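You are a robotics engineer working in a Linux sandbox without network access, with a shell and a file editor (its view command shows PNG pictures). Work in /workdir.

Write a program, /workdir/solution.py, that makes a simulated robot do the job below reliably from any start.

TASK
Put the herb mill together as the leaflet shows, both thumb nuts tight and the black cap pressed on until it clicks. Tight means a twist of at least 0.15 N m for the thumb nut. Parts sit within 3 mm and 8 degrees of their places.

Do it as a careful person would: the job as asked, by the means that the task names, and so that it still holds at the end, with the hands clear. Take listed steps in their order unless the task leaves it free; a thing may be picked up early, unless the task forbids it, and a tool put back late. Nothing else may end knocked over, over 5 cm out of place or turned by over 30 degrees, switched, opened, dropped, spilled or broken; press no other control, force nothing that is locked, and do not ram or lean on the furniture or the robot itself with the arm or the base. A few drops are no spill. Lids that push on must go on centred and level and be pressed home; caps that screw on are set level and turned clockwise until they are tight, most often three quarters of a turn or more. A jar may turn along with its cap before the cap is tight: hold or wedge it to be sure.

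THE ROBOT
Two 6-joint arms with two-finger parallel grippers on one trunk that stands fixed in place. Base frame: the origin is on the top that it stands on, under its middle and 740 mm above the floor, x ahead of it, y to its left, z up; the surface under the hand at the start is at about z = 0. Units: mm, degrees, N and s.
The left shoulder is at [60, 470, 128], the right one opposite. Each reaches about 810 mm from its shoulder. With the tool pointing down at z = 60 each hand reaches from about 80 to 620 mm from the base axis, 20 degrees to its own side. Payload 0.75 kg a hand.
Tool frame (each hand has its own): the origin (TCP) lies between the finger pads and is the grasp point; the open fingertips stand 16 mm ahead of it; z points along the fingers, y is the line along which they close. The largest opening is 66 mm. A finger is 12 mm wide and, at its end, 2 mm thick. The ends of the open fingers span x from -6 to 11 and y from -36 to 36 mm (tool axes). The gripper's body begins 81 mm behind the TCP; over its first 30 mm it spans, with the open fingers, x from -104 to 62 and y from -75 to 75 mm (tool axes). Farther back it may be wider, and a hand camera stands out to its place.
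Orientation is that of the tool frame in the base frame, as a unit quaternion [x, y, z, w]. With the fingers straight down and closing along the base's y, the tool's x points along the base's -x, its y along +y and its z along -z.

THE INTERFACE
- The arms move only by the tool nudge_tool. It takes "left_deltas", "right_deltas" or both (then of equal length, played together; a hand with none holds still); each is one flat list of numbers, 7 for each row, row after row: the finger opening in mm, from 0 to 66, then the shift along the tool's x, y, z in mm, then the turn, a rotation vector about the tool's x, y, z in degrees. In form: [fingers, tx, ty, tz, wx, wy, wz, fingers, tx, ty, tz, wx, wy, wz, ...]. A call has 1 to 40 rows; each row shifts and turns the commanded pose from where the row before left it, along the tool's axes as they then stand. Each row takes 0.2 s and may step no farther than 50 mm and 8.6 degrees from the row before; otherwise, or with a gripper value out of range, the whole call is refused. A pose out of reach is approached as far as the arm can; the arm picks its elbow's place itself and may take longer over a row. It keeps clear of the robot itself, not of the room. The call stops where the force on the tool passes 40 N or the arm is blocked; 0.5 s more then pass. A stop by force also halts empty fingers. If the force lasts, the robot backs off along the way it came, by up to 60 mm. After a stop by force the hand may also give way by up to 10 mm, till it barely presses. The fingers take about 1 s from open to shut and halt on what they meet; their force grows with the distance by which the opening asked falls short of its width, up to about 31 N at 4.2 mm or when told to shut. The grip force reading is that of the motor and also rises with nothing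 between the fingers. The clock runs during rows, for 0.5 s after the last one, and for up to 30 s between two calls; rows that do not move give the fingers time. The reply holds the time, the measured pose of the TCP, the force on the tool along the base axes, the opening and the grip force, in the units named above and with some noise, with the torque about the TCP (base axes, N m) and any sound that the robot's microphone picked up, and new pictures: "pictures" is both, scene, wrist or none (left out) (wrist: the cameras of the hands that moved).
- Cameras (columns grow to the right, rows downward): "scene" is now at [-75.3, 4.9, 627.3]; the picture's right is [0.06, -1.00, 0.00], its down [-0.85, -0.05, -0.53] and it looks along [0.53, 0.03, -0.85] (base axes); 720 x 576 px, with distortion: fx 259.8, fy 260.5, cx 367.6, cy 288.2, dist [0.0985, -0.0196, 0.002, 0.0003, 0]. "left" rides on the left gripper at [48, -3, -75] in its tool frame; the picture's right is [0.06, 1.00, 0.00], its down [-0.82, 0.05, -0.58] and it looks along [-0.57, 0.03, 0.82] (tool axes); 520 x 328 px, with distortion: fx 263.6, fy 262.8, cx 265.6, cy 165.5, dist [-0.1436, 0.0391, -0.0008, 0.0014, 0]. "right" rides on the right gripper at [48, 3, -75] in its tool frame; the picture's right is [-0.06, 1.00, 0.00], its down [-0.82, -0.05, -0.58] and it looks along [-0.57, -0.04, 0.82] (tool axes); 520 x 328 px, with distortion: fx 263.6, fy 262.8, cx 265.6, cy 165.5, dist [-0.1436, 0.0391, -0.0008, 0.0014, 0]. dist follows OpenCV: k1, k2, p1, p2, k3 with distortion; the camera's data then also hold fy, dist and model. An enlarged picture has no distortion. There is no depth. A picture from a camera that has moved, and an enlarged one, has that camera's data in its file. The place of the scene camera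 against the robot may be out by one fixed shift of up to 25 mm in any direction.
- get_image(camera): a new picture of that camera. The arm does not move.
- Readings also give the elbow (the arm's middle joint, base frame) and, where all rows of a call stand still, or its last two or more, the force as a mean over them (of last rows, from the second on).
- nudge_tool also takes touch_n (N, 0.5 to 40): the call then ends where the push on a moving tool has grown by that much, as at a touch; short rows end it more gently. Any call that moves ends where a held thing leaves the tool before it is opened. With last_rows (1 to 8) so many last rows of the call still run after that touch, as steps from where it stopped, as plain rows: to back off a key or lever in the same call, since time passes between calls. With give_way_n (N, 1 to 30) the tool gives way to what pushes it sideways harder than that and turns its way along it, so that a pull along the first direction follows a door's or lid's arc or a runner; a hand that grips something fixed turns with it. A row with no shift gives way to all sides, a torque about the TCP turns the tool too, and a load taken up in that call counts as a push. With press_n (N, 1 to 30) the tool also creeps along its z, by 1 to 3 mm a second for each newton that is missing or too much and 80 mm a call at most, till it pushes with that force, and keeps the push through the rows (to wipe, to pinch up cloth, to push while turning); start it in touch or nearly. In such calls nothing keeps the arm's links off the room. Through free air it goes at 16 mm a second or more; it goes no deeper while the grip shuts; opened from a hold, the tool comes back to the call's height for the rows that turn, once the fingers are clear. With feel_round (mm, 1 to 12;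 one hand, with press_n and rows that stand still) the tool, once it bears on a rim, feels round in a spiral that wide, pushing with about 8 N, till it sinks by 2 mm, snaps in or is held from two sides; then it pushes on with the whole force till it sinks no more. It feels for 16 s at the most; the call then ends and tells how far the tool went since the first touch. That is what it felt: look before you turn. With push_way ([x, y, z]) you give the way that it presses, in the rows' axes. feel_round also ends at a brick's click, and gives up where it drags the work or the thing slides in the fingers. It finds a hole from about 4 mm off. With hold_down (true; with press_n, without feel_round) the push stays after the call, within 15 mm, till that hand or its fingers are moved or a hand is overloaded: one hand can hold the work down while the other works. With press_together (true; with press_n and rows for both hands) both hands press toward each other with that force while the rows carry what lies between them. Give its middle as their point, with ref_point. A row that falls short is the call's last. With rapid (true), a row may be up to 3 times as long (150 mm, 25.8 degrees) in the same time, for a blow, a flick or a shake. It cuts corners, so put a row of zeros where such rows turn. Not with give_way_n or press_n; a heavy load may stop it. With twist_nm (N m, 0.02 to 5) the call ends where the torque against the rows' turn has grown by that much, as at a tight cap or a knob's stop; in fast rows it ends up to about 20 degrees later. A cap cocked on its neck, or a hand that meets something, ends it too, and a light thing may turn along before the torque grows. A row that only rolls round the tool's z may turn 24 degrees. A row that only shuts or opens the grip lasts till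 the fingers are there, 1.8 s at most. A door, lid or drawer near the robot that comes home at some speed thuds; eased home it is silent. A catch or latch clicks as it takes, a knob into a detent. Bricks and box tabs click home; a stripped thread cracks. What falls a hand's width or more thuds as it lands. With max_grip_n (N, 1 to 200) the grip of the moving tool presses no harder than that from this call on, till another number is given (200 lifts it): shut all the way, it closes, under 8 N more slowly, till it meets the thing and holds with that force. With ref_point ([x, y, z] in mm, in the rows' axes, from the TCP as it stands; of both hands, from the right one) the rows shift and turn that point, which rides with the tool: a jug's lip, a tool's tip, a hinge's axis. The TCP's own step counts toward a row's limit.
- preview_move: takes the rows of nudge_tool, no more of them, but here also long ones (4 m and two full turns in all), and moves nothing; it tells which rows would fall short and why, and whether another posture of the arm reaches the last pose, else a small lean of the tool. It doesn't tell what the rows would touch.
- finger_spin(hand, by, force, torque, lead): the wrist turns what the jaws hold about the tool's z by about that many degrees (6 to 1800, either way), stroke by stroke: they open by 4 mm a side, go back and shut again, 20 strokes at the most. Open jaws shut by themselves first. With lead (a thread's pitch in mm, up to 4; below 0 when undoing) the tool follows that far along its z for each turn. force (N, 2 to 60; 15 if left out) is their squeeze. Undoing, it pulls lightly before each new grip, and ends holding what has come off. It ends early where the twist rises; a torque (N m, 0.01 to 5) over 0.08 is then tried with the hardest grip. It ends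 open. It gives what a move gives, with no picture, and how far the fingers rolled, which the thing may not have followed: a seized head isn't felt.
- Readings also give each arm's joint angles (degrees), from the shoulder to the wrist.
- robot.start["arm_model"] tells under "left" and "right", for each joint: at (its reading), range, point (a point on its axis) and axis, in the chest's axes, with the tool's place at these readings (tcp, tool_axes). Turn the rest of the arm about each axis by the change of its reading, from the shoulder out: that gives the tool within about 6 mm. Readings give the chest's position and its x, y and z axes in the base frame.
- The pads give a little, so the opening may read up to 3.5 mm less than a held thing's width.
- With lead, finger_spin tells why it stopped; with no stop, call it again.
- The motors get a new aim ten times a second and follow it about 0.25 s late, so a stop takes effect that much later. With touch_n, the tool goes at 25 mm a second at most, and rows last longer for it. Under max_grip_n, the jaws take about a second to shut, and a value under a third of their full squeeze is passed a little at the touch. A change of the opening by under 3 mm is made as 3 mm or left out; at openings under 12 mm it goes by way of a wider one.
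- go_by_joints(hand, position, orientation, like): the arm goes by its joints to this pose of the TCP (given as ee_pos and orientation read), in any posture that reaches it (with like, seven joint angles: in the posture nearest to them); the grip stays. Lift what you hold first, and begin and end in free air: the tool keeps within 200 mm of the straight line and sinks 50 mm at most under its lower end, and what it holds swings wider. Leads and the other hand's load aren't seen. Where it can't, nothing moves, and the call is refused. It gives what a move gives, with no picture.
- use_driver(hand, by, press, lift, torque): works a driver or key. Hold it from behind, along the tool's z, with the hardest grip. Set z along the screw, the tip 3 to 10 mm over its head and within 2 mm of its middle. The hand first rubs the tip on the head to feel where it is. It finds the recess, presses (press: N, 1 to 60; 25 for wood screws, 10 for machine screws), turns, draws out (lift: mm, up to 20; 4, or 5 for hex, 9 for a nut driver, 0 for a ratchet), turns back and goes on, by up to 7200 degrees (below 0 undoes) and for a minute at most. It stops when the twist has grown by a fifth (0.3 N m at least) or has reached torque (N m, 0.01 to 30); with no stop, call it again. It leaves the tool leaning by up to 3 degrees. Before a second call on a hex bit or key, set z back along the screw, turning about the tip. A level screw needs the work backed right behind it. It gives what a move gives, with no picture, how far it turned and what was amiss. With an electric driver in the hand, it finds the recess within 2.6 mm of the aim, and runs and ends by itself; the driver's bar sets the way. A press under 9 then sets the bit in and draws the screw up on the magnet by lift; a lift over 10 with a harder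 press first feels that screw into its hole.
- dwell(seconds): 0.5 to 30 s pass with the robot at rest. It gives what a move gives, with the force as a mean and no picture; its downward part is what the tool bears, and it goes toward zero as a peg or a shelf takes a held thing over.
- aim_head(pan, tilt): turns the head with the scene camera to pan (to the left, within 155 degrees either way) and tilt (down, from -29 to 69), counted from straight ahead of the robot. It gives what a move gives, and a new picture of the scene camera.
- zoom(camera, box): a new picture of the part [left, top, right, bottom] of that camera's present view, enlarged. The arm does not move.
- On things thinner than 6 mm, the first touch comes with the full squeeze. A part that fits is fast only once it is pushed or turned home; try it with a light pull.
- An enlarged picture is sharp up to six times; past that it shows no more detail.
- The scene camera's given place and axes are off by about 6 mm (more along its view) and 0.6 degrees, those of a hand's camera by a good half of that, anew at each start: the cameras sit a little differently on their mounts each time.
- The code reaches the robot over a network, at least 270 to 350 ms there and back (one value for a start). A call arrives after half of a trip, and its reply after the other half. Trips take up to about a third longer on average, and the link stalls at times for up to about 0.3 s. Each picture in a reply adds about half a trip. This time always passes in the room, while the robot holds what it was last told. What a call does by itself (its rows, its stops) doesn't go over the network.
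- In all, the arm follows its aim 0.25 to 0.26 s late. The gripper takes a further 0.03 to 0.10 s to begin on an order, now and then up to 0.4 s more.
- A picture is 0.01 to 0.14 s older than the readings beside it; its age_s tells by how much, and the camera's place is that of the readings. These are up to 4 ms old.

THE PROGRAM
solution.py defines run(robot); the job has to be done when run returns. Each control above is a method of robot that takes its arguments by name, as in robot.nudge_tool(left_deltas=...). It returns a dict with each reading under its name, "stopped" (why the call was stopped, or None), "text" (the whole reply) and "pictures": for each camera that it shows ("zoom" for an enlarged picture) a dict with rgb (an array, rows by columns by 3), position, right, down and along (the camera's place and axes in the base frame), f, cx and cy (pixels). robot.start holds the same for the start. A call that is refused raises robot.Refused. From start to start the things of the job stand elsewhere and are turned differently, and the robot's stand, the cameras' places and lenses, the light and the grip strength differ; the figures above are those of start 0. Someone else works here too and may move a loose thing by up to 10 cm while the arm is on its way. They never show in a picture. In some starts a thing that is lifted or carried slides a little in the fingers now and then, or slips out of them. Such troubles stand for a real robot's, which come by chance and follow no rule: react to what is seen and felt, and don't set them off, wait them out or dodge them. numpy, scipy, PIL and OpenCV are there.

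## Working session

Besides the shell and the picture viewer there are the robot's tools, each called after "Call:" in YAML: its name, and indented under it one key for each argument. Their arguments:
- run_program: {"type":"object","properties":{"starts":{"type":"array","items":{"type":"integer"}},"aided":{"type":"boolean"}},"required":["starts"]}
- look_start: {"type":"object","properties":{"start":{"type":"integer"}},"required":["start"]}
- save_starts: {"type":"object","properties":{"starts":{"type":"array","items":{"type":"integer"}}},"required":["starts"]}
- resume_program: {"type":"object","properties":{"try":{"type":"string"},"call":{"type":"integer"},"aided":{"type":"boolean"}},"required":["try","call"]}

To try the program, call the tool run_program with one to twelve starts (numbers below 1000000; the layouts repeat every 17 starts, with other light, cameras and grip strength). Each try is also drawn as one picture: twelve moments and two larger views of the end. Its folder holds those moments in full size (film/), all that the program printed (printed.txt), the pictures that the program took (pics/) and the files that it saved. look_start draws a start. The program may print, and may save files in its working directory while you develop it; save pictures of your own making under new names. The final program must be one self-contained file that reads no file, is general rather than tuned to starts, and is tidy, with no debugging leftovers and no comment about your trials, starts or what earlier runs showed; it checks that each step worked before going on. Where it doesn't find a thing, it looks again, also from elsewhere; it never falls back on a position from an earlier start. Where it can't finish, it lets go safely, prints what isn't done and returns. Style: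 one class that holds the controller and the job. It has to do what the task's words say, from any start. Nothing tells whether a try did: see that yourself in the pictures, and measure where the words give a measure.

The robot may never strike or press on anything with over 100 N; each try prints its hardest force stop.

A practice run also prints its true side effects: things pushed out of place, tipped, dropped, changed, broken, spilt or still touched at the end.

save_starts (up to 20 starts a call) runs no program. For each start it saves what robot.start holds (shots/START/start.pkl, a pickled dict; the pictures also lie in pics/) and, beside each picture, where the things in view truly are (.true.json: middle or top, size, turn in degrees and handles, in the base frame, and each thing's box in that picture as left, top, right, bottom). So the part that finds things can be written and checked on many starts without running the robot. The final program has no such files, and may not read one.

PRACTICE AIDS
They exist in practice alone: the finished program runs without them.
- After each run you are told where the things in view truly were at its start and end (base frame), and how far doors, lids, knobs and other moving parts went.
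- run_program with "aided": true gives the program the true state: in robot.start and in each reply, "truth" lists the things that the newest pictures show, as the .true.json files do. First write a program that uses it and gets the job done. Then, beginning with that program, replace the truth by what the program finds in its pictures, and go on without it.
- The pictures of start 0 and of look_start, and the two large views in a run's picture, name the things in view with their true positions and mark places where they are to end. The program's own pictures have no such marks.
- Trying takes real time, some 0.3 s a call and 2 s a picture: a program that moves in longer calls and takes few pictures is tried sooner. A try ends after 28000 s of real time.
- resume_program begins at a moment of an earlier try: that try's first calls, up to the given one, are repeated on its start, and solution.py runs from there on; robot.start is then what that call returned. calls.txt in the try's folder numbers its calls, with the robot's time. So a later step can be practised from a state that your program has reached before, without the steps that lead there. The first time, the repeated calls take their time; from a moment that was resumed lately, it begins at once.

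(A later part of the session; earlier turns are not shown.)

View /workdir/m.png

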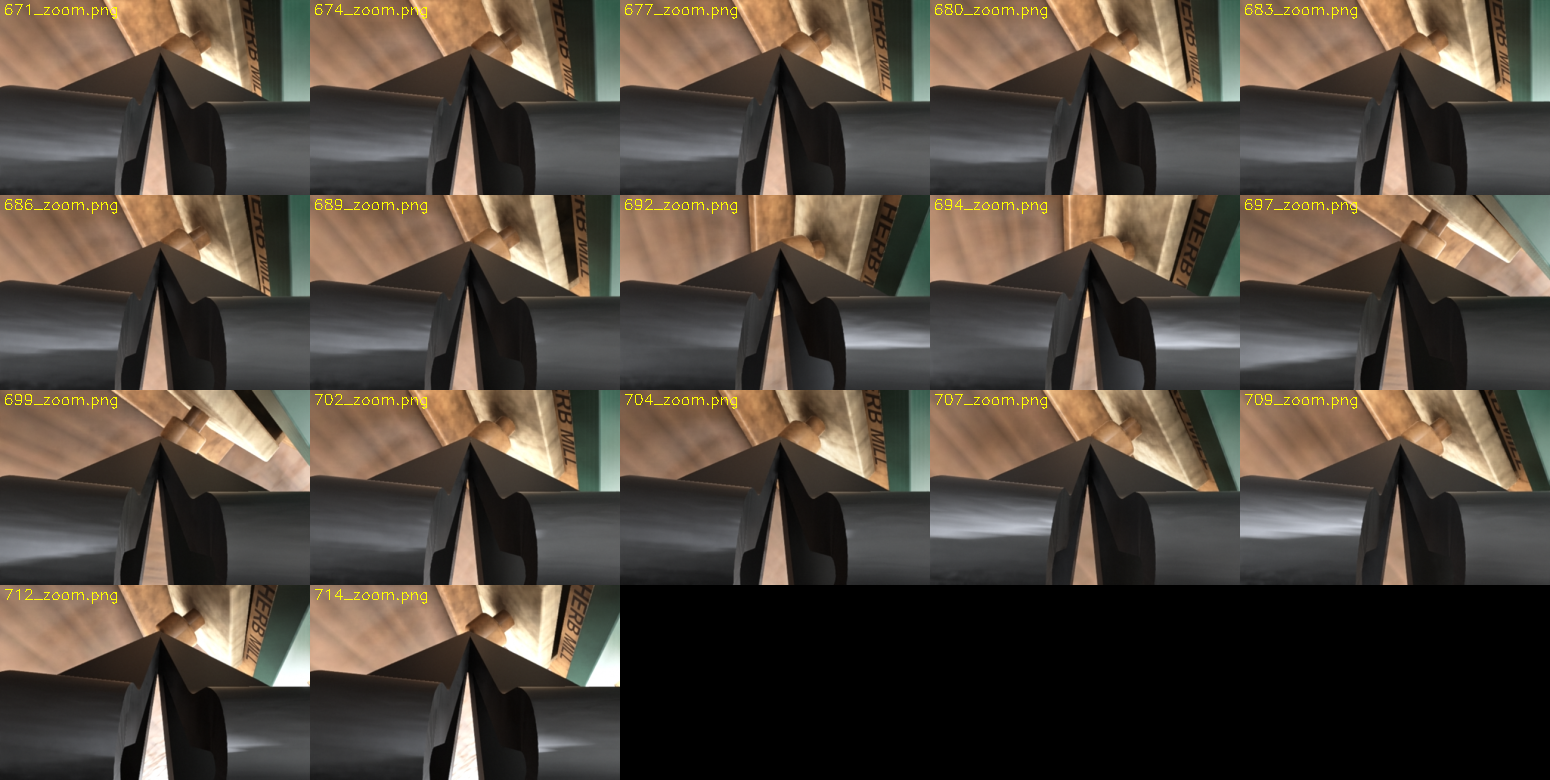

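```bash
cd /workdir/dev; ls; wc -l src/*; cat build.py; ls /workdir
```

```text
__pycache__
a.txt
arm.py
b.txt
ba.py
ba0.py
ba2.py
build.py
core.py
debug.py
ed.py
h.py
kin.py
lib.py
mill.py
mm.py
models.py
mon.sh
mon.txt
mont.py
mv.pkl
mv2.pkl
mv3.pkl
parts0.pkl
parts0.py
src
src_043
src_046
t1.py
t10.py
t11.py
t12.py
t13.py
t14.py
t15.py
t16.py
t17.py
t18.py
t19.py
t2.py
t20.py
t21.py
t22.py
t23.py
t24.py
t25.py
t26.py
t3.py
t30.py
t31.py
t32.py
t33.py
t4.py
t5.py
t6.py
t7.py
t8.py
t9.py
x1.py
x10.py
x11.py
x12.py
x2.py
x3.py
x4.py
x5.py
x6.py
x7.py
x8.py
x9.py
   188 src/10_geometry.py
   236 src/20_shapes.py
   267 src/30_vision.py
    82 src/40_arm.py
   420 src/50_controller.py
   151 src/60_finding.py
   352 src/70_handling.py
    85 src/80_job.py
   113 src/85_rest.py
   118 src/90_run.py
  2012 total
import glob,sys
src=''.join(open(f).read() for f in sorted(glob.glob('/workdir/dev/src/*.py')))
open('/workdir/dev/mill.py','w').write(src)
if len(sys.argv)>1 and sys.argv[1]=='final': open('/workdir/solution.py','w').write(src)
elif len(sys.argv)>1: open('/workdir/solution.py','w').write(src+'\n'+open('/workdir/dev/debug.py').read()+'\n'+open(f'/workdir/dev/{sys.argv[1]}.py').read())
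dev
m.png
pics
runs
sheet.py
sheet0.png
sheet1.png
shots
solution.py
start0
```

```bash
cd /workdir/dev; cat src/10_geometry.py src/20_shapes.py
```

```text
"""Put the herb mill together with two soft arms, guided by their cameras.

Things are found by fitting edge models of them to the pictures. All poses are
4 x 4 matrices in the mill's frame: the origin lies on the table under the
spindle, x points away from the robot and z up. Units are mm, degrees and N.
"""
import re
from contextlib import suppress
from functools import lru_cache, partial
from itertools import product
from types import SimpleNamespace as Record

import cv2
import numpy as np
from scipy.optimize import least_squares
from scipy.spatial import ConvexHull, cKDTree
from scipy.spatial.transform import Rotation

AHEAD, LEFT, UP = np.eye(3)
HOME = np.eye(4)


# ------------------------------------------------------------------ poses

def turn(vector):
    return cv2.Rodrigues(np.radians(np.asarray(vector, float)))[0]


def rotvec(pose):
    return Rotation.from_matrix(pose[:3, :3]).as_rotvec(degrees=True)


def frame(place=(0, 0, 0), axes=None):
    pose = np.eye(4)
    pose[:3, 3] = place
    if axes is not None:
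        pose[:3, :3] = axes
    return pose


def upright(place, yaw=0.0):
    return frame(place, turn(UP * yaw))


def inverse(pose):
    return frame(-pose[:3, :3].T @ pose[:3, 3], pose[:3, :3].T)


def carry(pose, points):
    return np.asarray(points, float) @ pose[:3, :3].T + pose[:3, 3]


def shifted(pose, change):
    """The pose moved by change[:3] and turned about its origin by change[3:]."""
    return frame(pose[:3, 3] + change[:3], turn(change[3:6]) @ pose[:3, :3])


def difference(pose, other):
    """The change that takes the other pose to this one."""
    return np.r_[pose[:3, 3] - other[:3, 3], rotvec(pose @ inverse(other))]


def raised(pose, height):
    return frame(UP * height) @ pose


def pointing(yaw, lean):
    """Tool axes with the fingers down, leaning forward in the direction yaw."""
    return turn(UP * yaw) @ turn([0, -lean, 0]) @ np.diag([-1.0, 1.0, -1.0])


def heading(vector):
    return np.degrees(np.arctan2(vector[1], vector[0]))


def slant(pose):
    return np.degrees(np.arccos(np.clip(pose[2, 2], -1, 1)))


def wrap(angle, period=360):
    return (angle + period / 2) % period - period / 2


def norm(vectors):
    return np.linalg.norm(vectors, axis=-1)


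def unit(vectors):
    return vectors / (norm(vectors)[..., None] + 1e-12)


# ----------------------------------------------------------------- shapes
# A loft is a stack of closed rings of corners; a solid is a set of lofts.

def lathe(profile, at=(0, 0), sides=40, phase=0):
    angle = np.radians(phase + np.arange(sides) * 360 / sides)
    return np.array([np.c_[at[0] + r * np.cos(angle), at[1] + r * np.sin(angle), np.full(sides, z)]
                     for r, z in profile])


def oblong(x0, x1, y0, y1, z):
    return [(x0, y0, z), (x1, y0, z), (x1, y1, z), (x0, y1, z)]


def closed(*rings):
    rings = np.array(rings, float)
    ends = [np.tile(ring.mean(0), (len(ring), 1)) for ring in (rings[0], rings[-1])]
    return np.array([ends[0], *rings, ends[1]])


def prism(corners, z0, z1):
    return closed(*[np.c_[corners, np.full(len(corners), z)] for z in (z0, z1)])


def block(x0, x1, y0, y1, z0, z1):
    return closed(oblong(x0, x1, y0, y1, z0), oblong(x0, x1, y0, y1, z1))


def tongue(start, end, radius):
    """The outline of a strip along x with a round end."""
    angle = np.linspace(-np.pi / 2, np.pi / 2, 11)
    return np.r_[np.c_[end + radius * np.cos(angle), radius * np.sin(angle)],
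                 [(start, radius), (start, -radius)]]


def mirrored(loft):
    return (loft * [1, -1, 1])[:, ::-1]


def solid(lofts, spacing=1.0, counts=None):
    """The faces of the lofts, and points along their edges with the normals to both sides."""
    faces, normals, edges = [], [], []
    for rings in lofts:
        beside = np.roll(rings, -1, 1)
        quads = np.stack([rings[:-1], beside[:-1], beside[1:], rings[1:]], 2)
        normal = unit(np.cross(quads[:, :, 2] - quads[:, :, 0], quads[:, :, 3] - quads[:, :, 1]))
        first = normal[-1:] if np.allclose(rings[0], rings[-1]) else -normal[:1]
        faces.append(quads.reshape(-1, 4, 3))
        normals.append(normal.reshape(-1, 3))
        for ends, other in ((beside[:-1], np.r_[first, normal[:-1]]), (rings[1:], np.roll(normal, 1, 1))):
            edges.append(np.stack([rings[:-1], ends, other, normal], 2).reshape(-1, 4, 3))
    edges = np.concatenate(edges)
    length = norm(edges[:, 1] - edges[:, 0])
    bend = np.sum(edges[:, 2] * edges[:, 3], 1)
    if counts is None:
        counts = np.maximum(1, np.round(length / spacing)).astype(int) * ((length > 1e-6) & (bend < 0.99999))
    index = np.repeat(np.arange(len(edges)), counts)
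    share = (np.arange(len(index)) - (np.cumsum(counts) - counts)[index] + 0.5) / counts[index]
    start, end, left, right = edges[index].transpose(1, 0, 2)
    return Record(faces=np.concatenate(faces), normals=np.concatenate(normals), counts=counts,
                  points=start + (end - start) * share[:, None], along=unit(end - start),
                  left=left, right=right, crease=bend[index] < 0.88, length=length[index] / counts[index])


def merged(solids):
    """Solids, each at its pose, as one."""
    whole = Record(**{field: np.concatenate([getattr(shape, field) for shape, _ in solids])
                      for field in ("crease", "length")})
    for field in ("faces", "points", "normals", "along", "left", "right"):
        setattr(whole, field, np.concatenate([
            getattr(shape, field) @ pose[:3, :3].T + pose[:3, 3] * (field in ("faces", "points"))
            for shape, pose in solids]))
    return whole


def surface(shape, spacing=3.0):
    """Points spread over the faces of a solid."""
    points = []
    for a, b, c, d in shape.faces:
        u, v = (np.linspace(0, 1, 2 + int(max(norm(p), norm(q)) / spacing))
                for p, q in ((b - a, c - d), (d - a, c - b)))
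        near, far = a + u[:, None] * (b - a), d + u[:, None] * (c - d)
        points.append((near + v[:, None, None] * (far - near)).reshape(-1, 3))
    points = np.concatenate(points)
    return points[np.unique(np.round(points / spacing * 1.2), axis=0, return_index=True)[1]]


def hidden(shape, eye, points):
    """Which of the points the solid hides from the eye."""
    front = np.sum((eye - shape.faces[:, 0]) * shape.normals, 1) > 0
    faces, normals, rays = (a.astype(np.float32) for a in
                            (shape.faces[front] - eye, shape.normals[front], points - eye))
    hit = rays @ normals.T - np.sum(faces[:, 0] * normals, 1) < -0.25
    for k in range(4):
        hit &= rays @ np.cross(faces[:, k], faces[:, (k + 1) % 4]).T <= 1e-3
    return hit.any(1)


# ------------------------------------------------- the mill and its parts

STUD_Y, SPINDLE_TOP, FLOOR, PLATE = 60.0, 168.0, 7.0, 67.1
ORDER = ["spindle", "ring", "hopper", "first nut", "second nut", "lid", "collar", "crank", "cap", "box"]
KIND = {"hopper": "hopper", "box": "box", "lid": "lid", "spindle rest": "rest", "crank": "crank", "ring": "ring",
        "spindle": "spindle", "collar": "collar", "first nut": "nut", "second nut": "nut", "cap": "cap"}
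LIKENESS = {"hopper": 0.7, "box": 0.72, "lid": 0.68, "rest": 0.74, "crank": 0.73, "ring": 0.7, "spindle": 0.73,
            "collar": 0.73, "nut": 0.74, "cap": 0.82}      # the least share of a thing's edges that must fit


def mill_lofts():
    corner = np.arctan2(76, 54)
    angle = np.r_[np.linspace(-corner, corner, 13)[:-1], np.linspace(corner, np.pi - corner, 9)[:-1]]
    ways = np.c_[np.cos(np.r_[angle, angle + np.pi]), np.sin(np.r_[angle, angle + np.pi])]
    rim = 1 / np.max(np.abs(ways) / [54, 76], 1)[:, None]
    plate = np.array([np.c_[ways * r, np.full(len(ways), z)] for r, z in (
        (19.5, 57.9), (rim, 57.9), (rim, 67.1), (27.9, 67.1), (27.9, 74.5), (24.5, 74.5), (23.5, 73.5),
        (23.5, 67.4), (19.5, 67.4), (19.5, 57.9))])
    wall = block(-49.5, 50, 30.1, 44.7, 6.5, 57.9)
    stud = lathe([(8.6, 67.1), (8.1, 75.3), (3.1, 75.3), (3.1, 87.4), (2.5, 88), (0, 88)], (0, STUD_Y), 24)
    return [plate, wall, mirrored(wall), stud, mirrored(stud), block(-77.9, 55.8, -56, 56, 0, 6.5),
            block(-11.9, 11.9, -78.2, 78.2, 0, 2.1), block(-49.5, -39, -30.1, 30.1, 48, 57.9),
            lathe([(9.3, 50), (9.3, 67.8), (5.6, 67.8), (3.8, 66), (3.8, 50)], sides=32)]


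def spindle_lofts():
    return [lathe([(0, 0), (2.7, 0), (3.7, 1), (3.7, 15.1), (14.9, 15.1), (6.1, 35.4), (4.8, 35.4), (4.8, 92.6),
                   (4.1, 93.4), (0, 93.4)], sides=32),
            lathe([(4.5, 93.4), (4.5, 105.1), (3, 106.4), (0, 106.4)], sides=6, phase=30),
            lathe([(3, 106.4), (3, 114), (2, 115), (0, 115)], sides=24)]


def hopper_lofts():
    ear = prism(tongue(25, STUD_Y, 9.55), 0, 5.9)
    hole = lathe([(3.21, 5.91), (3.2, 5.91), (3.2, 0)], (STUD_Y, 0), 20)
    bridge = block(9.3, 34, -2.8, 2.8, 42, 45.7)
    return [lathe([(25, 0), (28.1, 0), (28.1, 12.1), (20.7, 12.4), (36.1, 35.9), (36.1, 48), (33.1, 48),
                   (33.1, 35.9), (17.7, 12.4), (25, 0)]),
            lathe([(4.9, 36), (10.3, 36), (10.3, 48), (4.9, 48), (4.9, 36)], sides=24),
            *[loft * [s, s, 1] for loft in (ear, hole, bridge) for s in (1, -1)]]


def crank_lofts():
    return [lathe([(0, 0), (9.1, 0), (9.1, 12), (0, 12)], sides=32), block(7, 65.2, -5.6, 5.6, 0.1, 3.1),
            lathe([(4.56, 12.01), (4.55, 12.01), (4.55, 9)], sides=6, phase=30),
            lathe([(5.9, 3.1), (5.9, 8.6), (10.85, 17.3), (10.85, 28), (6, 33), (0, 33)], (57.6, 0), 32)]


def box_lofts():
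    def ring(front, back, side, cut, z):
        return [(front, -side, z), (back - 2.3 * cut, -side, z), (back, cut - side, z), (back, side - cut, z),
                (back - 2.3 * cut, side, z), (front, side, z)]

    knob = lathe([(0, -52.5), (7.1, -52.5), (7.7, -51.9), (7.7, -42.6), (3.8, -42.6), (3.8, -35.5)], (0, 20), 20)
    return [closed(*[ring(-35.5, 52.5, 29, 2.6, z) for z in (0, 38)],
                   *[ring(-27.3, 46.6, 24.9, 0.1, z) for z in (38, 4.8)]), knob[..., [2, 0, 1]]]


def leaflet_lofts():
    return [closed(oblong(-96, -93, -210, 210, 1), oblong(53, 56, -210, 210, 265)), block(-90, 96, -210, 210, 0, 2)]


LOFTS = {
    "mill": mill_lofts(), "leaflet": leaflet_lofts(), "spindle": spindle_lofts(), "hopper": hopper_lofts(),
    "crank": crank_lofts(), "box": box_lofts(),
    "rest": [block(-32, 32, -32, 32, 0, 22), lathe([(4.51, 22.01), (4.5, 22.01), (4.5, 17)])],
    "ring": [lathe([(16.5, 0), (23, 0), (23, 19), (22, 20), (17.4, 20), (12.9, 11.8), (16.5, 0)])],
    "nut": [lathe([(3.2, 0), (7.2, 0), (7.2, 4.3), (11.6, 4.3), (11.6, 14), (3.2, 14), (3.2, 0)])],
    "lid": [lathe([(5.2, 0), (37, 0), (37, 3), (12.1, 3), (12.1, 15), (5.2, 15), (5.2, 0)])],
    "collar": [lathe([(5.15, 0), (16.3, 0), (16.3, 10), (6.3, 10), (5.15, 8.8), (5.15, 0)])],
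    "cap": [lathe([(0, 0), (8.8, 0), (8.8, 11.4), (5, 15), (0, 15)])],
}
SHAPES = {kind: solid(lofts, {"mill": 1.5, "leaflet": 4}.get(kind, 1)) for kind, lofts in LOFTS.items()}
SPACING = {kind: {"mill": 4.5, "leaflet": 10}.get(kind, 3) for kind in SHAPES}
CLOUDS = {kind: surface(shape, SPACING[kind]) for kind, shape in SHAPES.items()}
# For each part that is held about its axis: the width there, the height of the grip from above and from
# below, the lowest height for the fingertips, and the best lean of the hand (below 0 its camera is on top).
GRIPS = {"spindle": (9.6, 66, 66, 45, 24), "ring": (46, 15, 4, 8.6, 16), "hopper": (20.6, 43.5, 6, 36, -16),
         "nut": (23.2, 9, 7.5, 3.5, 0), "lid": (24.2, 10, 7, 4.4, -24), "collar": (33.3, 6.5, 3.5, 1.4, -24),
         "crank": (16, 7.5, 4, 1.6, -24), "cap": (17.5, 8, 3.5, 2, -24)}
# The height of each part in its place, and the heights above that at which it meets a hole or a pin.
SEATS = {"spindle": (52.7, [15.1]), "ring": (67.5, [100, 7]), "hopper": (76, [56, 12]), "nut": (82, [6]),
         "lid": (124, [44]), "collar": (139, [29]), "crank": (149, [19, 10]), "cap": (161, [7])}
BOX_DEPTH = 88.0    # how far the box goes into the mill
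KNOB = np.array([-53.0, 0.0, 20.0])     # the end of the box's knob
CRANK_KNOB = np.array([57.6, 0.0, 22.6])    # the middle of the crank's knob
STROKE = 40.0       # how far the fingers can turn a nut beside the hopper
TWIST = 0.22        # N m that a nut has to withstand; 0.15 counts as tight
PERIOD = {"box": 360, "crank": 360, "leaflet": 360, "hopper": 180, "rest": 90}     # of the looks of what is not round


# ------------------------------------------------------------ the gripper

def finger_rings(opening, thickness):
    return np.array([[(-33, 7, -54), (36, 7, -54), (36, 21, -54), (-33, 21, -54)],
                     [(-15.6, 3.1, -14), (15.5, 3.1, -14), (15.5, thickness[0], -14), (-15.6, thickness[1], -14)],
                     [(-4.5, 0, 16), (5.7, 0, 16), (5.7, thickness[2], 16), (-4.5, thickness[2], 16)]]
                    ) + [0, opening / 2, 0]


def finger_solid(opening):
    """The fingers as their own camera sees them; only the edges near the tips are kept."""
    finger = closed(*finger_rings(opening, (5.7, 14.9, 0.55)))
    shape = solid([finger, mirrored(finger)], 0.7)
    near = shape.points[:, 2] > -13.9
    for field in ("points", "along", "left", "right", "crease", "length"):
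        setattr(shape, field, getattr(shape, field)[near])
    return shape


@lru_cache(maxsize=None)
def hand_hull(opening):
    """Six-sided blocks that enclose the hand, as planes in the tool's frame; its body has room to spare."""
    rings = finger_rings(opening, (11.5, 11.5, 2))
    finger = [closed(*rings[:2]), closed(*rings[1:]), block(-28, 28, opening / 2, opening / 2 + 28, -76, -52)]
    lofts = [*finger, *map(mirrored, finger), block(-41, 39, -78, 78, -112, -70), block(30, 71, -17, 17, -107, -69),
             block(-113, -30, -28, 28, -159, -95), block(-43, 43, -41, 41, -240, -112)]
    shape = solid(lofts, 1000)
    keep = np.tile(np.isin(np.arange(12), (0, 4, 5, 6, 7, 8)), len(lofts))
    normals = shape.normals[keep]
    return Record(normals=normals.astype(np.float32),
                  corners=np.concatenate([loft[1:3].reshape(-1, 3) for loft in lofts]),
                  levels=np.max(shape.faces[keep] @ normals[..., None], (1, 2)).astype(np.float32))


def hull_gap(hull, pose, cloud):
    """How far the hull, at the pose, keeps from the points."""
    points = (cloud - pose[:3, 3].astype(np.float32)) @ pose[:3, :3].astype(np.float32)
    points = points[np.all((points > hull.corners.min(0) - 30) & (points < hull.corners.max(0) + 30), 1)]
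    heights = hull.normals @ points.T - hull.levels[:, None]
    return float(heights.reshape(len(heights) // 6, 6, -1).max(1).min(initial=30))


def slot(depth):
    """The box's pose with its rear end this far into the mill."""
    return frame([depth - 102, 0, FLOOR])


def in_slot(pose, depth):
    """Whether a box in this pose is in its slot, at least so deep."""
    return slot(depth)[0, 3] < pose[0, 3] < 0 and abs(pose[1, 3]) < 8 and abs(heading(pose[:3, 0])) < 12 and slant(pose) < 12


def gripping(place, axes, past):
    """The tool's pose with the fingertips this far past a place."""
    return frame(place + axes[:, 2] * (past - 16), axes)


def touching_knob(axes):
    """The pose, in the box's frame, in which the shut fingers just touch the end of its knob."""
    tool = gripping(KNOB, axes, 4 * (1 - axes[0, 2]))
    while hull_gap(hand_hull(0), tool, CLOUDS["box"]) < 0:
        tool = frame([-1, 0, 0]) @ tool
    return tool


def seat_at(pose, *passes, cost=0):
    return Record(pose=pose, passes=passes, cost=cost)


def period(kind, pose):
    """The turn on the table after which a thing looks the same again; 0 if every turn does."""
    return PERIOD.get(kind, 0) if abs(pose[2, 2]) > 0.98 else 360


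def twins(kind):
    """The turns about its own axis that leave a round part as it is."""
    return np.array([HOME] if kind in PERIOD else [upright([0, 0, 0], yaw) for yaw in range(0, 360, 15)])


@lru_cache(maxsize=None)
def stances(kind):
    """The poses in which a part can rest on the table and that look unlike each other, the upright one first."""
    found, cloud = [HOME], CLOUDS[kind]
    faces = np.unique(ConvexHull(SHAPES[kind].faces.reshape(-1, 3)).equations.round(4), axis=0)
    heights = -(faces[:, :3] @ cloud.mean(0) + faces[:, 3])
    for face, height in sorted(zip(faces, heights), key=lambda entry: entry[1]):
        foot, down = cloud.mean(0) + height * face[:3], unit(face[:3])
        if kind not in PERIOD:
            down = np.array([norm(down[:2]), 0, down[2]])
        axes = turn([0, 180 - slant(frame(axes=np.tile(down, (3, 1)))), 0]) @ turn(UP * -heading(down))
        if np.all(faces[:, :3] @ foot + faces[:, 3] < 0.02) and all(axes[2] @ other[2, :3] < 0.95 for other in found):
            found.append(frame(UP * -(cloud @ axes[2]).min(), axes))
    return [stance for stance in found if stance[2, 3] < 54 and (kind != "collar" or slant(stance) < 170)]


def resting(kind, pose):
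    """The steady stances to put a part down in that lead no farther from upright than its pose is."""
    if kind == "spindle":       # it topples from its tip
        return stances(kind)[1:]
    return [stance for stance in stances(kind)
            if slant(stance) < slant(pose) + 20 and (70 < slant(stance) < 100 or abs(stance[2, 2]) > 0.85)]


def box_grasps(fallen):
    """Grasps across the box, and on its front wall."""
    for lean, yaw in product(range(-175, 176, 7), (0, 180)):
        steep = max(0, min(abs(lean), 180 - abs(lean)) - 40) / 15
        if abs(lean) < 65:
            yield from ((gripping([x, 0, 26], pointing(yaw, lean), 8), 58, 66, steep) for x in (-28, -16))
            yield from ((gripping([-31.4, y, 34.5], pointing(yaw + 90, lean), 4), 8.2, 20, 2 + steep) for y in (-14, 0, 14))
        elif fallen:
            yield gripping([-16, 0, 12], pointing(yaw, lean), 6), 58, 66, steep


def round_grasps(kind, fallen):
    """Grasps across a part's axis; to right a fallen part, also from its side and from below."""
    width, above, below, floor, best = GRIPS[kind]
    yaws = {"crank": range(30, 360, 60), "hopper": range(0, 360, 15)}.get(kind, [0])    # the crank's hub has six flats
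    ways = [(range(0, 57, 8), yaws, width, UP * above, above - floor)]
    if fallen:
        ways += [((48, 56) * (floor > 2), yaws, width, UP * above, above - 1.5),
                 ((90,), yaws, width, UP * (above + below) / 2, np.inf),
                 ((116, 124, 132, 140, 160, 180), yaws, 56.2 if kind == "hopper" else width, UP * below,
                  min(CLOUDS[kind][:, 2].max() - below - 1.5, 9))]
    if fallen and kind == "crank":
        ways += [(range(0, 181, 12), range(0, 360, 30), 21.7, CRANK_KNOB, 9)]
    for leans, yaws, width, place, room in ways:
        for lean, yaw in product(leans, yaws):
            across, along = np.sin(np.radians(lean)), abs(np.cos(np.radians(lean)))
            past = min((room - 5.7 * across) / along,
                       max((width / 2 - 1.5 - 5.7 * along) / across, 4) if across > 0.7 else 16)
            for way in {lean, -lean}:
                yield (gripping(place, pointing(yaw, way), past), width, min(width + 14, 66),
                       min(abs(way - best), 80) / 20 + (lean > 45) + 0.2 * max(0, 4 - past))


@lru_cache(maxsize=None)
def grasps(kind, fallen=False):
    """The ways to hold a part: the tool's pose in the part's frame, the width held and the opening before."""
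    cloud, usable = CLOUDS[kind].astype(np.float32), []
    for pose, width, opening, cost in box_grasps(fallen) if kind == "box" else round_grasps(kind, fallen):
        if all(hull_gap(hand_hull(opening), pose @ frame(UP * -back), cloud) > 0.8 for back in (0, 12, 25)):
            cramped = max(0, 6 - hull_gap(hand_hull(opening + 2), raised(pose, 5), cloud))
            usable.append(Record(pose=pose, width=width, opening=opening, cost=cost + 0.5 * cramped))
    return usable
```

```bash
cd /workdir/dev; cat src/30_vision.py src/40_arm.py
```

```text
# ----------------------------------------------------------------- vision

def new_view(rgb, pose, f, c, dist=None):
    """A picture with its lens; the tone is a log colour that edges are sought in."""
    return Record(rgb=rgb, tone=np.log(cv2.GaussianBlur(rgb.astype(np.float32), (0, 0), 0.9) + 25), pose=pose,
                  size=np.array(rgb.shape[1::-1]), f=np.array(f), c=np.array(c), dist=dist,
                  maps={}, screens=[], depth=None)


def make_view(picture):
    u, _, v = np.linalg.svd(np.array([picture["right"], picture["down"], picture["along"]], float).T)
    return new_view(picture["rgb"], frame(picture["position"], u @ v), [picture["f"], picture.get("fy", picture["f"])],
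                    [picture["cx"], picture["cy"]], picture.get("dist"))


def mosaic(tiles, f):
    """Overlapping enlargements from one place as a single view with the focal length f."""
    low = np.min([-tile.c / tile.f for tile in tiles], 0) * f
    size = (np.max([(tile.size - tile.c) / tile.f for tile in tiles], 0) * f - low).astype(int).tolist()
    rgb, weight = np.zeros((size[1], size[0], 3), np.float32), np.zeros(size[::-1], np.float32)
    for tile in tiles:
        scale = f / tile.f
        warp = np.c_[np.diag(scale), -low - scale * tile.c]
        smooth = cv2.GaussianBlur(tile.rgb.astype(np.float32), (0, 0), 0.35 / scale[0])
        piece = cv2.warpAffine(smooth, warp, size, borderMode=cv2.BORDER_REPLICATE)
        inner = np.minimum.outer(*[np.minimum(np.arange(n), np.arange(n)[::-1]) for n in tile.size[::-1]])
        share = cv2.warpAffine(inner.astype(np.float32) ** 2, warp, size) + 1e-4
        both = (share > 1) & (weight > 1)
        if both.any():
            piece *= np.median(rgb[both] + 1, 0) / np.median(piece[both] + 1, 0)
        weight += share
        rgb += (piece - rgb) * (share / weight)[..., None]
    view = new_view(np.clip(rgb, 0, 255).astype(np.uint8), tiles[0].pose, [f, f], -low)
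    view.screens = tiles[0].screens
    return view


def project(view, points):
    """Pixels of points that are given in the camera's frame."""
    flat = points[..., :2] / np.maximum(points[..., 2:], 1)
    if view.dist is not None:
        k1, k2, p1, p2 = view.dist[:4]
        x, y = flat[..., 0], flat[..., 1]
        r = np.minimum(x * x + y * y, 2.5)
        scale = 1 + k1 * r + k2 * r * r
        flat = np.stack([x * scale + 2 * p1 * x * y + p2 * (r + 2 * x * x),
                         y * scale + p1 * (r + 2 * y * y) + 2 * p2 * x * y], -1)
    return flat * view.f + view.c


def edges_toward(camera, shape, pose):
    """The indices of the edge points that are on the solid's silhouette or on a crease facing the camera."""
    rays = carry(inverse(pose), camera[:3, 3]) - shape.points
    left, right = np.sum(rays * shape.left, 1) > 0, np.sum(rays * shape.right, 1) > 0
    return np.flatnonzero((left != right) | (shape.crease & left))


def unhidden(camera, shape, pose, seen, others=()):
    for other, place in [*others, (shape, pose)]:
        back = inverse(place)
        seen = seen[~hidden(other, carry(back, camera[:3, 3]), carry(back @ pose, shape.points[seen]))]
    return seen


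def outline(view, camera, shape, pose, others=()):
    """The indices of the edge points that the picture shows past the other solids."""
    seen = edges_toward(camera, shape, pose)
    points = carry(inverse(camera) @ pose, shape.points[seen])
    pixels = project(view, points)
    inside = (points[:, 2] > 15) & np.all((pixels > 3) & (pixels < view.size - 4), 1)
    return unhidden(camera, shape, pose, seen[inside], others)


def edge_pixels(view, relative, shape, seen):
    """Pixels of edge points, the edges' normals there and the length that each stands for."""
    pixels = project(view, carry(relative, shape.points[seen]))
    along = project(view, carry(relative, shape.points[seen] + 0.5 * shape.along[seen])) - pixels
    return pixels, unit(along)[:, ::-1] * [-1, 1], 2 * norm(along) * shape.length[seen]


def edge_strength(gradient, grain=0.012):
    return np.clip((gradient - grain) / (4.2 * grain), 0, 1)


def edge_maps(view, slack):
    """For eight directions, how strong an edge lies within the slack of each pixel."""
    if slack not in view.maps:
        gx, gy = (cv2.Sobel(view.tone, cv2.CV_32F, *way) / 8 for way in ((1, 0), (0, 1)))
        xx, xy, yy = (gx * gx).sum(2), (gx * gy).sum(2), (gy * gy).sum(2)
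        angle = 0.5 * np.arctan2(2 * xy, xx - yy)
        gradient = np.sqrt(xx + yy)
        grain = max(0.012, float(np.percentile(gradient[::3, ::3], 60)))
        strength = edge_strength(gradient, grain) * np.hypot(xx - yy, 2 * xy) / (xx + yy + 1e-9)
        disc = cv2.getStructuringElement(cv2.MORPH_ELLIPSE, (2 * slack + 1,) * 2)
        maps = [cv2.GaussianBlur(cv2.dilate(strength * np.cos(angle - np.float32(k * np.pi / 8)) ** 8, disc),
                                 (0, 0), 0.5 + slack / 2) for k in range(8)]
        view.maps[slack] = np.array([maps[k] - 0.35 * maps[(k + 4) % 8] for k in range(8)], np.float16)
    return view.maps[slack]


def sweep(view, camera, shape, pose, shifts, slack, others=(), count=90):
    """How well the edges of a solid fit the picture at each of its shifts."""
    relative = inverse(camera) @ pose
    seen = edges_toward(camera, shape, pose)
    total = np.cumsum(edge_pixels(view, relative, shape, seen)[2])
    seen = seen[np.searchsorted(total, (np.arange(2 * count) * 0.618034 % 1) * total[-1])]
    seen = unhidden(camera, shape, pose, seen, others)[:count]
    if len(seen) < 14:
        return np.zeros(len(shifts))
    normals = edge_pixels(view, relative, shape, seen)[1]
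    ways = np.round(np.arctan2(normals[:, 1], normals[:, 0]) * 8 / np.pi).astype(int) % 8
    points = carry(relative, shape.points[seen]).astype(np.float32)
    moves = (shifts @ camera[:3, :3]).astype(np.float32)
    maps, scores, alive = edge_maps(view, slack), np.zeros(len(shifts)), np.arange(len(shifts))
    for stage in (slice(0, 13), slice(13, count)):
        moved = points[stage] + moves[alive, None]
        pixels = np.round(project(view, moved)).astype(int)
        u, v = (np.clip(pixels[..., k], 0, view.size[k] - 1) for k in (0, 1))
        shown = (u == pixels[..., 0]) & (v == pixels[..., 1])
        if view.depth is not None:
            shown &= moved[..., 2] < view.depth[v, u]
        scores[alive] += np.where(shown, maps[ways[stage], v, u], 0.1).sum(1) / len(seen)
        alive = np.argsort(-scores)[:max(40, len(shifts) // 12)]
    return scores


def grid(reach, step, axes=np.eye(3)[:2]):
    """A square of shifts in the plane of two axes."""
    steps = np.arange(-reach, reach + step / 2, step)
    return (steps[:, None, None] * axes[0] + steps[:, None] * axes[1]).reshape(-1, 3)


def match(view, relative, shape, seen, reach):
    """For each edge point the nearby edge in the picture; and the share that lies right on one."""
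    pixels, normals, lengths = edge_pixels(view, relative, shape, seen)
    steps = np.arange(-np.ceil(2 * reach) - 2, np.ceil(2 * reach) + 3)
    profile = 0
    for aside in (-1.5, 0, 1.5):
        at = (pixels + aside * normals[:, ::-1] * [1, -1])[:, None] + steps[:, None] * normals[:, None]
        profile = profile + cv2.remap(view.tone, at.astype(np.float32), None, cv2.INTER_LINEAR,
                                      borderMode=cv2.BORDER_REPLICATE) / 3
    gradient = norm(profile[:, 2:] - profile[:, :-2]) / 2
    before, here, after = gradient[:, :-2], gradient[:, 1:-1], gradient[:, 2:]
    offsets = steps[2:-2] + np.clip((before - after) / np.minimum(2 * (before - 2 * here + after), -1e-9), -0.5, 0.5)
    strength = edge_strength(here) * (here > before) * (here >= after)
    likely = strength * np.exp(-0.5 * (offsets / reach) ** 2)
    best = (np.arange(len(seen)), likely.argmax(1))
    weights = np.minimum(lengths, 6) / 6
    support = np.max(strength * (np.abs(offsets) < 1.5), 1)
    return Record(pixels=pixels + normals * offsets[best][:, None], normals=normals, weights=likely[best] * weights,
                  quality=np.sum(weights * support) / max(weights.sum(), 1e-9))


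def fit(scene, spread, reaches=(8, 6, 4, 3, 2, 1.5, 1.5)):
    """Fit parameters, expected within the spread of zero, to the edges in the pictures.

    scene(parameters) lists (view, camera, shape, pose, solids in the way).
    """
    spread = np.array(spread, float)
    x, hessian = np.zeros(len(spread)), np.diag(spread ** -2)

    def misses(values):
        return np.concatenate([
            np.sum((project(view, carry(inverse(camera) @ pose, shape.points[points])) - m.pixels) * m.normals, 1)
            for (view, camera, shape, pose, _), points, m in zip(scene(values), seen, found) if m])

    for stage, reach in enumerate(reaches):
        items = scene(x)
        if stage % 3 == 0:
            seen = [outline(*item) for item in items]
        found = [match(view, inverse(camera) @ pose, shape, points, reach) if len(points) > 3 else None
                 for (view, camera, shape, pose, _), points in zip(items, seen)]
        if not any(found):
            break
        miss, trust = misses(x), np.concatenate([m.weights for m in found if m])
        slopes = np.stack([(misses(x + 0.01 * way) - miss) / 0.01 for way in np.eye(len(x))], 1)
        step = np.zeros(len(x))
        for _ in range(4):
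            weights = trust / (1 + ((miss + slopes @ step) / (0.4 * reach)) ** 2) / 4
            hessian = slopes.T @ (slopes * weights[:, None]) + np.diag(spread ** -2)
            step = -np.linalg.solve(hessian, slopes.T @ (weights * miss) + x / spread ** 2)
        x = x + step
    return Record(x=x, quality=[m.quality if m else 0.0 for m in found], covariance=np.linalg.inv(hessian))


def resect(view, camera, shape, reach, others=(), spread=(20, 4)):
    """Find a camera's pose from a solid at the origin, which may appear off by reach (mm)."""
    middle = shape.points.mean(0)
    way = unit(middle - camera[:3, 3])
    pixel = norm(middle - camera[:3, 3]) / view.f[0]
    best = (-1, camera)
    if reach > 8 * pixel:
        shifts = grid(reach, 3 * pixel, unit(np.cross(way, camera[:3, :2].T)))
        for roll, nearer in product((-5, 0, 5) if reach > 20 else (0,), (-15, 0, 15) if reach > 20 else (0,)):
            trial = shifted(camera, np.r_[way * nearer, way * roll])
            scores = sweep(view, trial, shape, HOME, shifts, 3, others, 150)
            best = max(best, (scores.max(), frame(-shifts[scores.argmax()]) @ trial), key=lambda b: b[0])
    result = fit(lambda x: [(view, shifted(best[1], x), shape, HOME, others)], np.repeat(spread, 3),
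                 (10, 8, 6, 5, 4, 3, 2, 1.5, 1.5))
    return Record(pose=shifted(best[1], result.x), quality=result.quality[0], covariance=result.covariance)


def cover(view, points, spacing):
    """Note in the view's depth map that the points, this far apart on a surface, hide what is behind them."""
    points = carry(inverse(view.pose), points)
    points = points[np.argsort(-points[:, 2])[:np.sum(points[:, 2] > 15)]]
    depth = np.full(view.size[::-1], np.inf, np.float32)
    for pixel, z in zip(np.clip(project(view, points), -1e4, 1e4).round().astype(int).tolist(), points[:, 2].tolist()):
        cv2.circle(depth, pixel, int(0.7 * spacing * view.f[0] / z) + 2, z - 6, -1)
    view.depth = depth if view.depth is None else np.minimum(view.depth, depth)


def refine(view, kind, pose, others, spread=(6, 6, 0.6, 0.3, 0.3, 6), reaches=(7, 5, 4, 3, 2, 1.5), pivot=None):
    """Fit the pose of a thing, and tell how well and with what share of its edges it shows.

    The spread is that of shifts along and turns about the axes of the pivot.
    """
    shape = SHAPES[kind]
    if pivot is None:
        pivot, spread = frame(pose[:3, 3]), np.r_[spread[:5], spread[5] if period(kind, pose) else 0.01]
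    relative = inverse(pivot) @ pose
    result = fit(lambda x: [(view, view.pose, shape, pivot @ shifted(HOME, x) @ relative, others)], spread, reaches)
    pose = pivot @ shifted(HOME, result.x) @ relative
    whole = unhidden(view.pose, shape, pose, edges_toward(view.pose, shape, pose))
    share = shape.length[outline(view, view.pose, shape, pose, others)].sum() / shape.length[whole].sum()
    return Record(kind=kind, pose=pose, quality=result.quality[0], share=share, covariance=result.covariance)


def candidates(view, kind, low, high, poses, count):
    """The places between two corners on the table at which the part fits the view best."""
    cell = norm(view.pose[:3, 3] - np.r_[(low + high) / 2, 0]) / 4.5
    counts = np.ceil((high - low) / cell).astype(int)
    half = (high - low) / counts / 2
    step = 2.6 * 4.5 * cell / view.f[0]
    shifts = grid(half.max(), step)
    shifts = shifts[np.all(np.abs(shifts[:, :2]) < half + step / 2, 1)]
    found = []
    for index, stance in product(np.ndindex(*counts), poses):
        pose = frame(np.r_[low + (2 * np.array(index) + 1) * half, 0]) @ stance
        scores = sweep(view, view.pose, SHAPES[kind], pose, shifts, 2)
        for _ in range(3):
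            best = shifts[scores.argmax()]
            found.append((scores.max(), frame(best) @ pose))
            scores[norm(shifts - best) < 15] = -1
    kept = []
    for _, pose in sorted(found, key=lambda entry: -entry[0]):
        if len(kept) < count and sum(norm(pose[:3, 3] - other[:3, 3]) < 15 for other in kept) < min(len(poses), 2):
            kept.append(pose)
    return kept


def polish(view, kind, pose, reach, turns=0.0, others=(), plane=None):
    """The pose, slid and turned in a plane (the table's, if none is given), that fits the view best."""
    if plane is None:
        plane, turns = frame(carry(pose, CLOUDS[kind].mean(0))), turns * bool(period(kind, pose))
    distance = norm(view.pose[:3, 3] - plane[:3, 3])
    if view.f[0] > 2.2 * distance:
        view = mosaic([view], 1.7 * distance)
    step = 1.5 * distance / view.f[0]
    angle = max(np.degrees(1.5 * step / norm(carry(inverse(plane) @ pose, CLOUDS[kind])[:, :2]).max()), 2)
    shifts, best = grid(reach, step, plane[:3, :2].T), (-1, pose)
    for k in range(-round(turns / angle), round(turns / angle) + 1):
        trial = plane @ upright([0, 0, 0], k * angle) @ inverse(plane) @ pose
        scores = sweep(view, view.pose, SHAPES[kind], trial, shifts, 1, others, 150)
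        best = max(best, (scores.max(), frame(shifts[scores.argmax()]) @ trial), key=lambda entry: entry[0])
    return Record(score=best[0], pose=best[1])

# --------------------------------------------------------------- the arms

SIDES = {"left": 1, "right": -1}
SHOULDER = np.array([60.0, 470.0, 128.0])
UPPER_ARM, FOREARM, HAND = np.array([59.55, 300.0]), 300.0, 199.7
LINKS = np.array([(0, 0, 0), (59.55, 0, 300), (200, 0, 0), (100, 0, 0), (104.7, 0, 0), (95, 0, 0)])
FLANGE = np.array([[0.0, 0, 1], [0, 1, 0], [-1, 0, 0]])
JOINT_LOW = np.array([-62, -90, 22, -100, 15, -168])
JOINT_HIGH = np.array([76, 64, 170, 100, 116, 168])
STIFFNESS = np.array([43, 265, 227, 78, 37, 10.4])      # N m per radian


def chain(side, q):
    """The tool's pose in the base frame, with each joint's place and axis."""
    sign = SIDES[side]
    axes, place, points, ways = np.eye(3), SHOULDER * [1, sign, 1], [], []
    for way, angle, link in zip(([0, 0, -sign], [0, 1, 0], [0, 1, 0], [-sign, 0, 0], [0, 1, 0], [-sign, 0, 0]),
                                q - [0, 0, 90, 0, 0, 0], LINKS):
        points.append(place)
        ways.append(axes @ way)
        axes = axes @ turn(np.multiply(way, angle))
        place = place + axes @ link
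    return Record(pose=frame(place, axes @ FLANGE), points=np.array(points), axes=np.array(ways))


def joints_for(side, poses):
    """The joint angles that give a pose in the base frame (or each of many), or that come nearest to it."""
    sign, upper = SIDES[side], norm(UPPER_ARM)
    x, y, z = np.moveaxis(poses[..., :3, 3] - HAND * poses[..., :3, 2] - SHOULDER * [1, sign, 1], -1, 0)
    out = np.hypot(x, y)
    span = np.hypot(out, z)
    rise = np.arctan2(z, out) + np.arccos(np.clip((upper ** 2 + span ** 2 - FOREARM ** 2) / (2 * upper * span), -1, 1))
    shoulder = np.radians(heading(UPPER_ARM)) - rise
    yaw, pitch = np.arctan2(y, x), np.arctan2(upper * np.sin(rise) - z, out - upper * np.cos(rise))
    ahead, left, up = np.moveaxis(poses[..., :3, :3] @ FLANGE.T, (-2, -1), (0, 1))
    ahead, left = np.cos(yaw) * ahead + np.sin(yaw) * left, np.cos(yaw) * left - np.sin(yaw) * ahead
    ahead, up = np.cos(pitch) * ahead - np.sin(pitch) * up, np.cos(pitch) * up + np.sin(pitch) * ahead
    return np.degrees(np.stack([-sign * yaw, shoulder, pitch - shoulder + np.pi / 2, -sign * np.arctan2(left[0], -up[0]),
                                np.arccos(np.clip(ahead[0], -1, 1)), -sign * np.arctan2(ahead[1], ahead[2])], -1))


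def strain(q):
    """How awkward a posture is: it grows as joints near their limits, and is infinite beyond them."""
    room = np.minimum(q - JOINT_LOW, JOINT_HIGH - q)
    return np.where(room > 0, [3, 1, 5, 1, 3, 2] * np.exp(-np.abs(room) / [3, 8, 14, 25, 9, 9]), np.inf).sum(-1)


def within_limits(q):
    return bool(strain(q) < np.inf)


def jacobian(side, q, point=(0, 0, 0)):
    """How a point of the tool shifts (mm) and turns (degrees) for a degree of each joint."""
    arm = chain(side, q)
    return np.r_[np.radians(np.cross(arm.axes, carry(arm.pose, point) - arm.points)).T, arm.axes.T]


def gravity(side, q):
    """The torque (N m) that the arm's weight puts on each joint."""
    arm = chain(side, q)
    p = arm.points
    centres = [0.25 * p[1] + 0.75 * p[2], (p[2] + p[3]) / 2, (p[3] + p[4]) / 2, (p[4] + p[5]) / 2,
               carry(arm.pose, [-8, 0, -95])]
    torque = np.zeros(6)
    for link, (mass, centre) in enumerate(zip((0.8, 0.32, 0.41, 0.12, 0.75), centres), 2):
        torque[:link] += mass * 9.81e-3 * np.sum(arm.axes * np.cross(UP, centre - p), 1)[:link]
    return torque


def trunk_cloud():
    """Points on the camera mast and on the feet of the arms."""
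    mast = lathe([(48, 0), (48, 60), (40, 60), (40, 620)], sides=16)
    feet = [lathe([(112, 0), (112, 15), (75, 15), (75, 150), (0, 170)], SHOULDER[:2] * [1, sign], 24)
            for sign in (1, -1)]
    return surface(solid([mast, *feet], 1000), 12)


TRUNK = trunk_cloud()


# ---------------------------------------------------------------- the job
```

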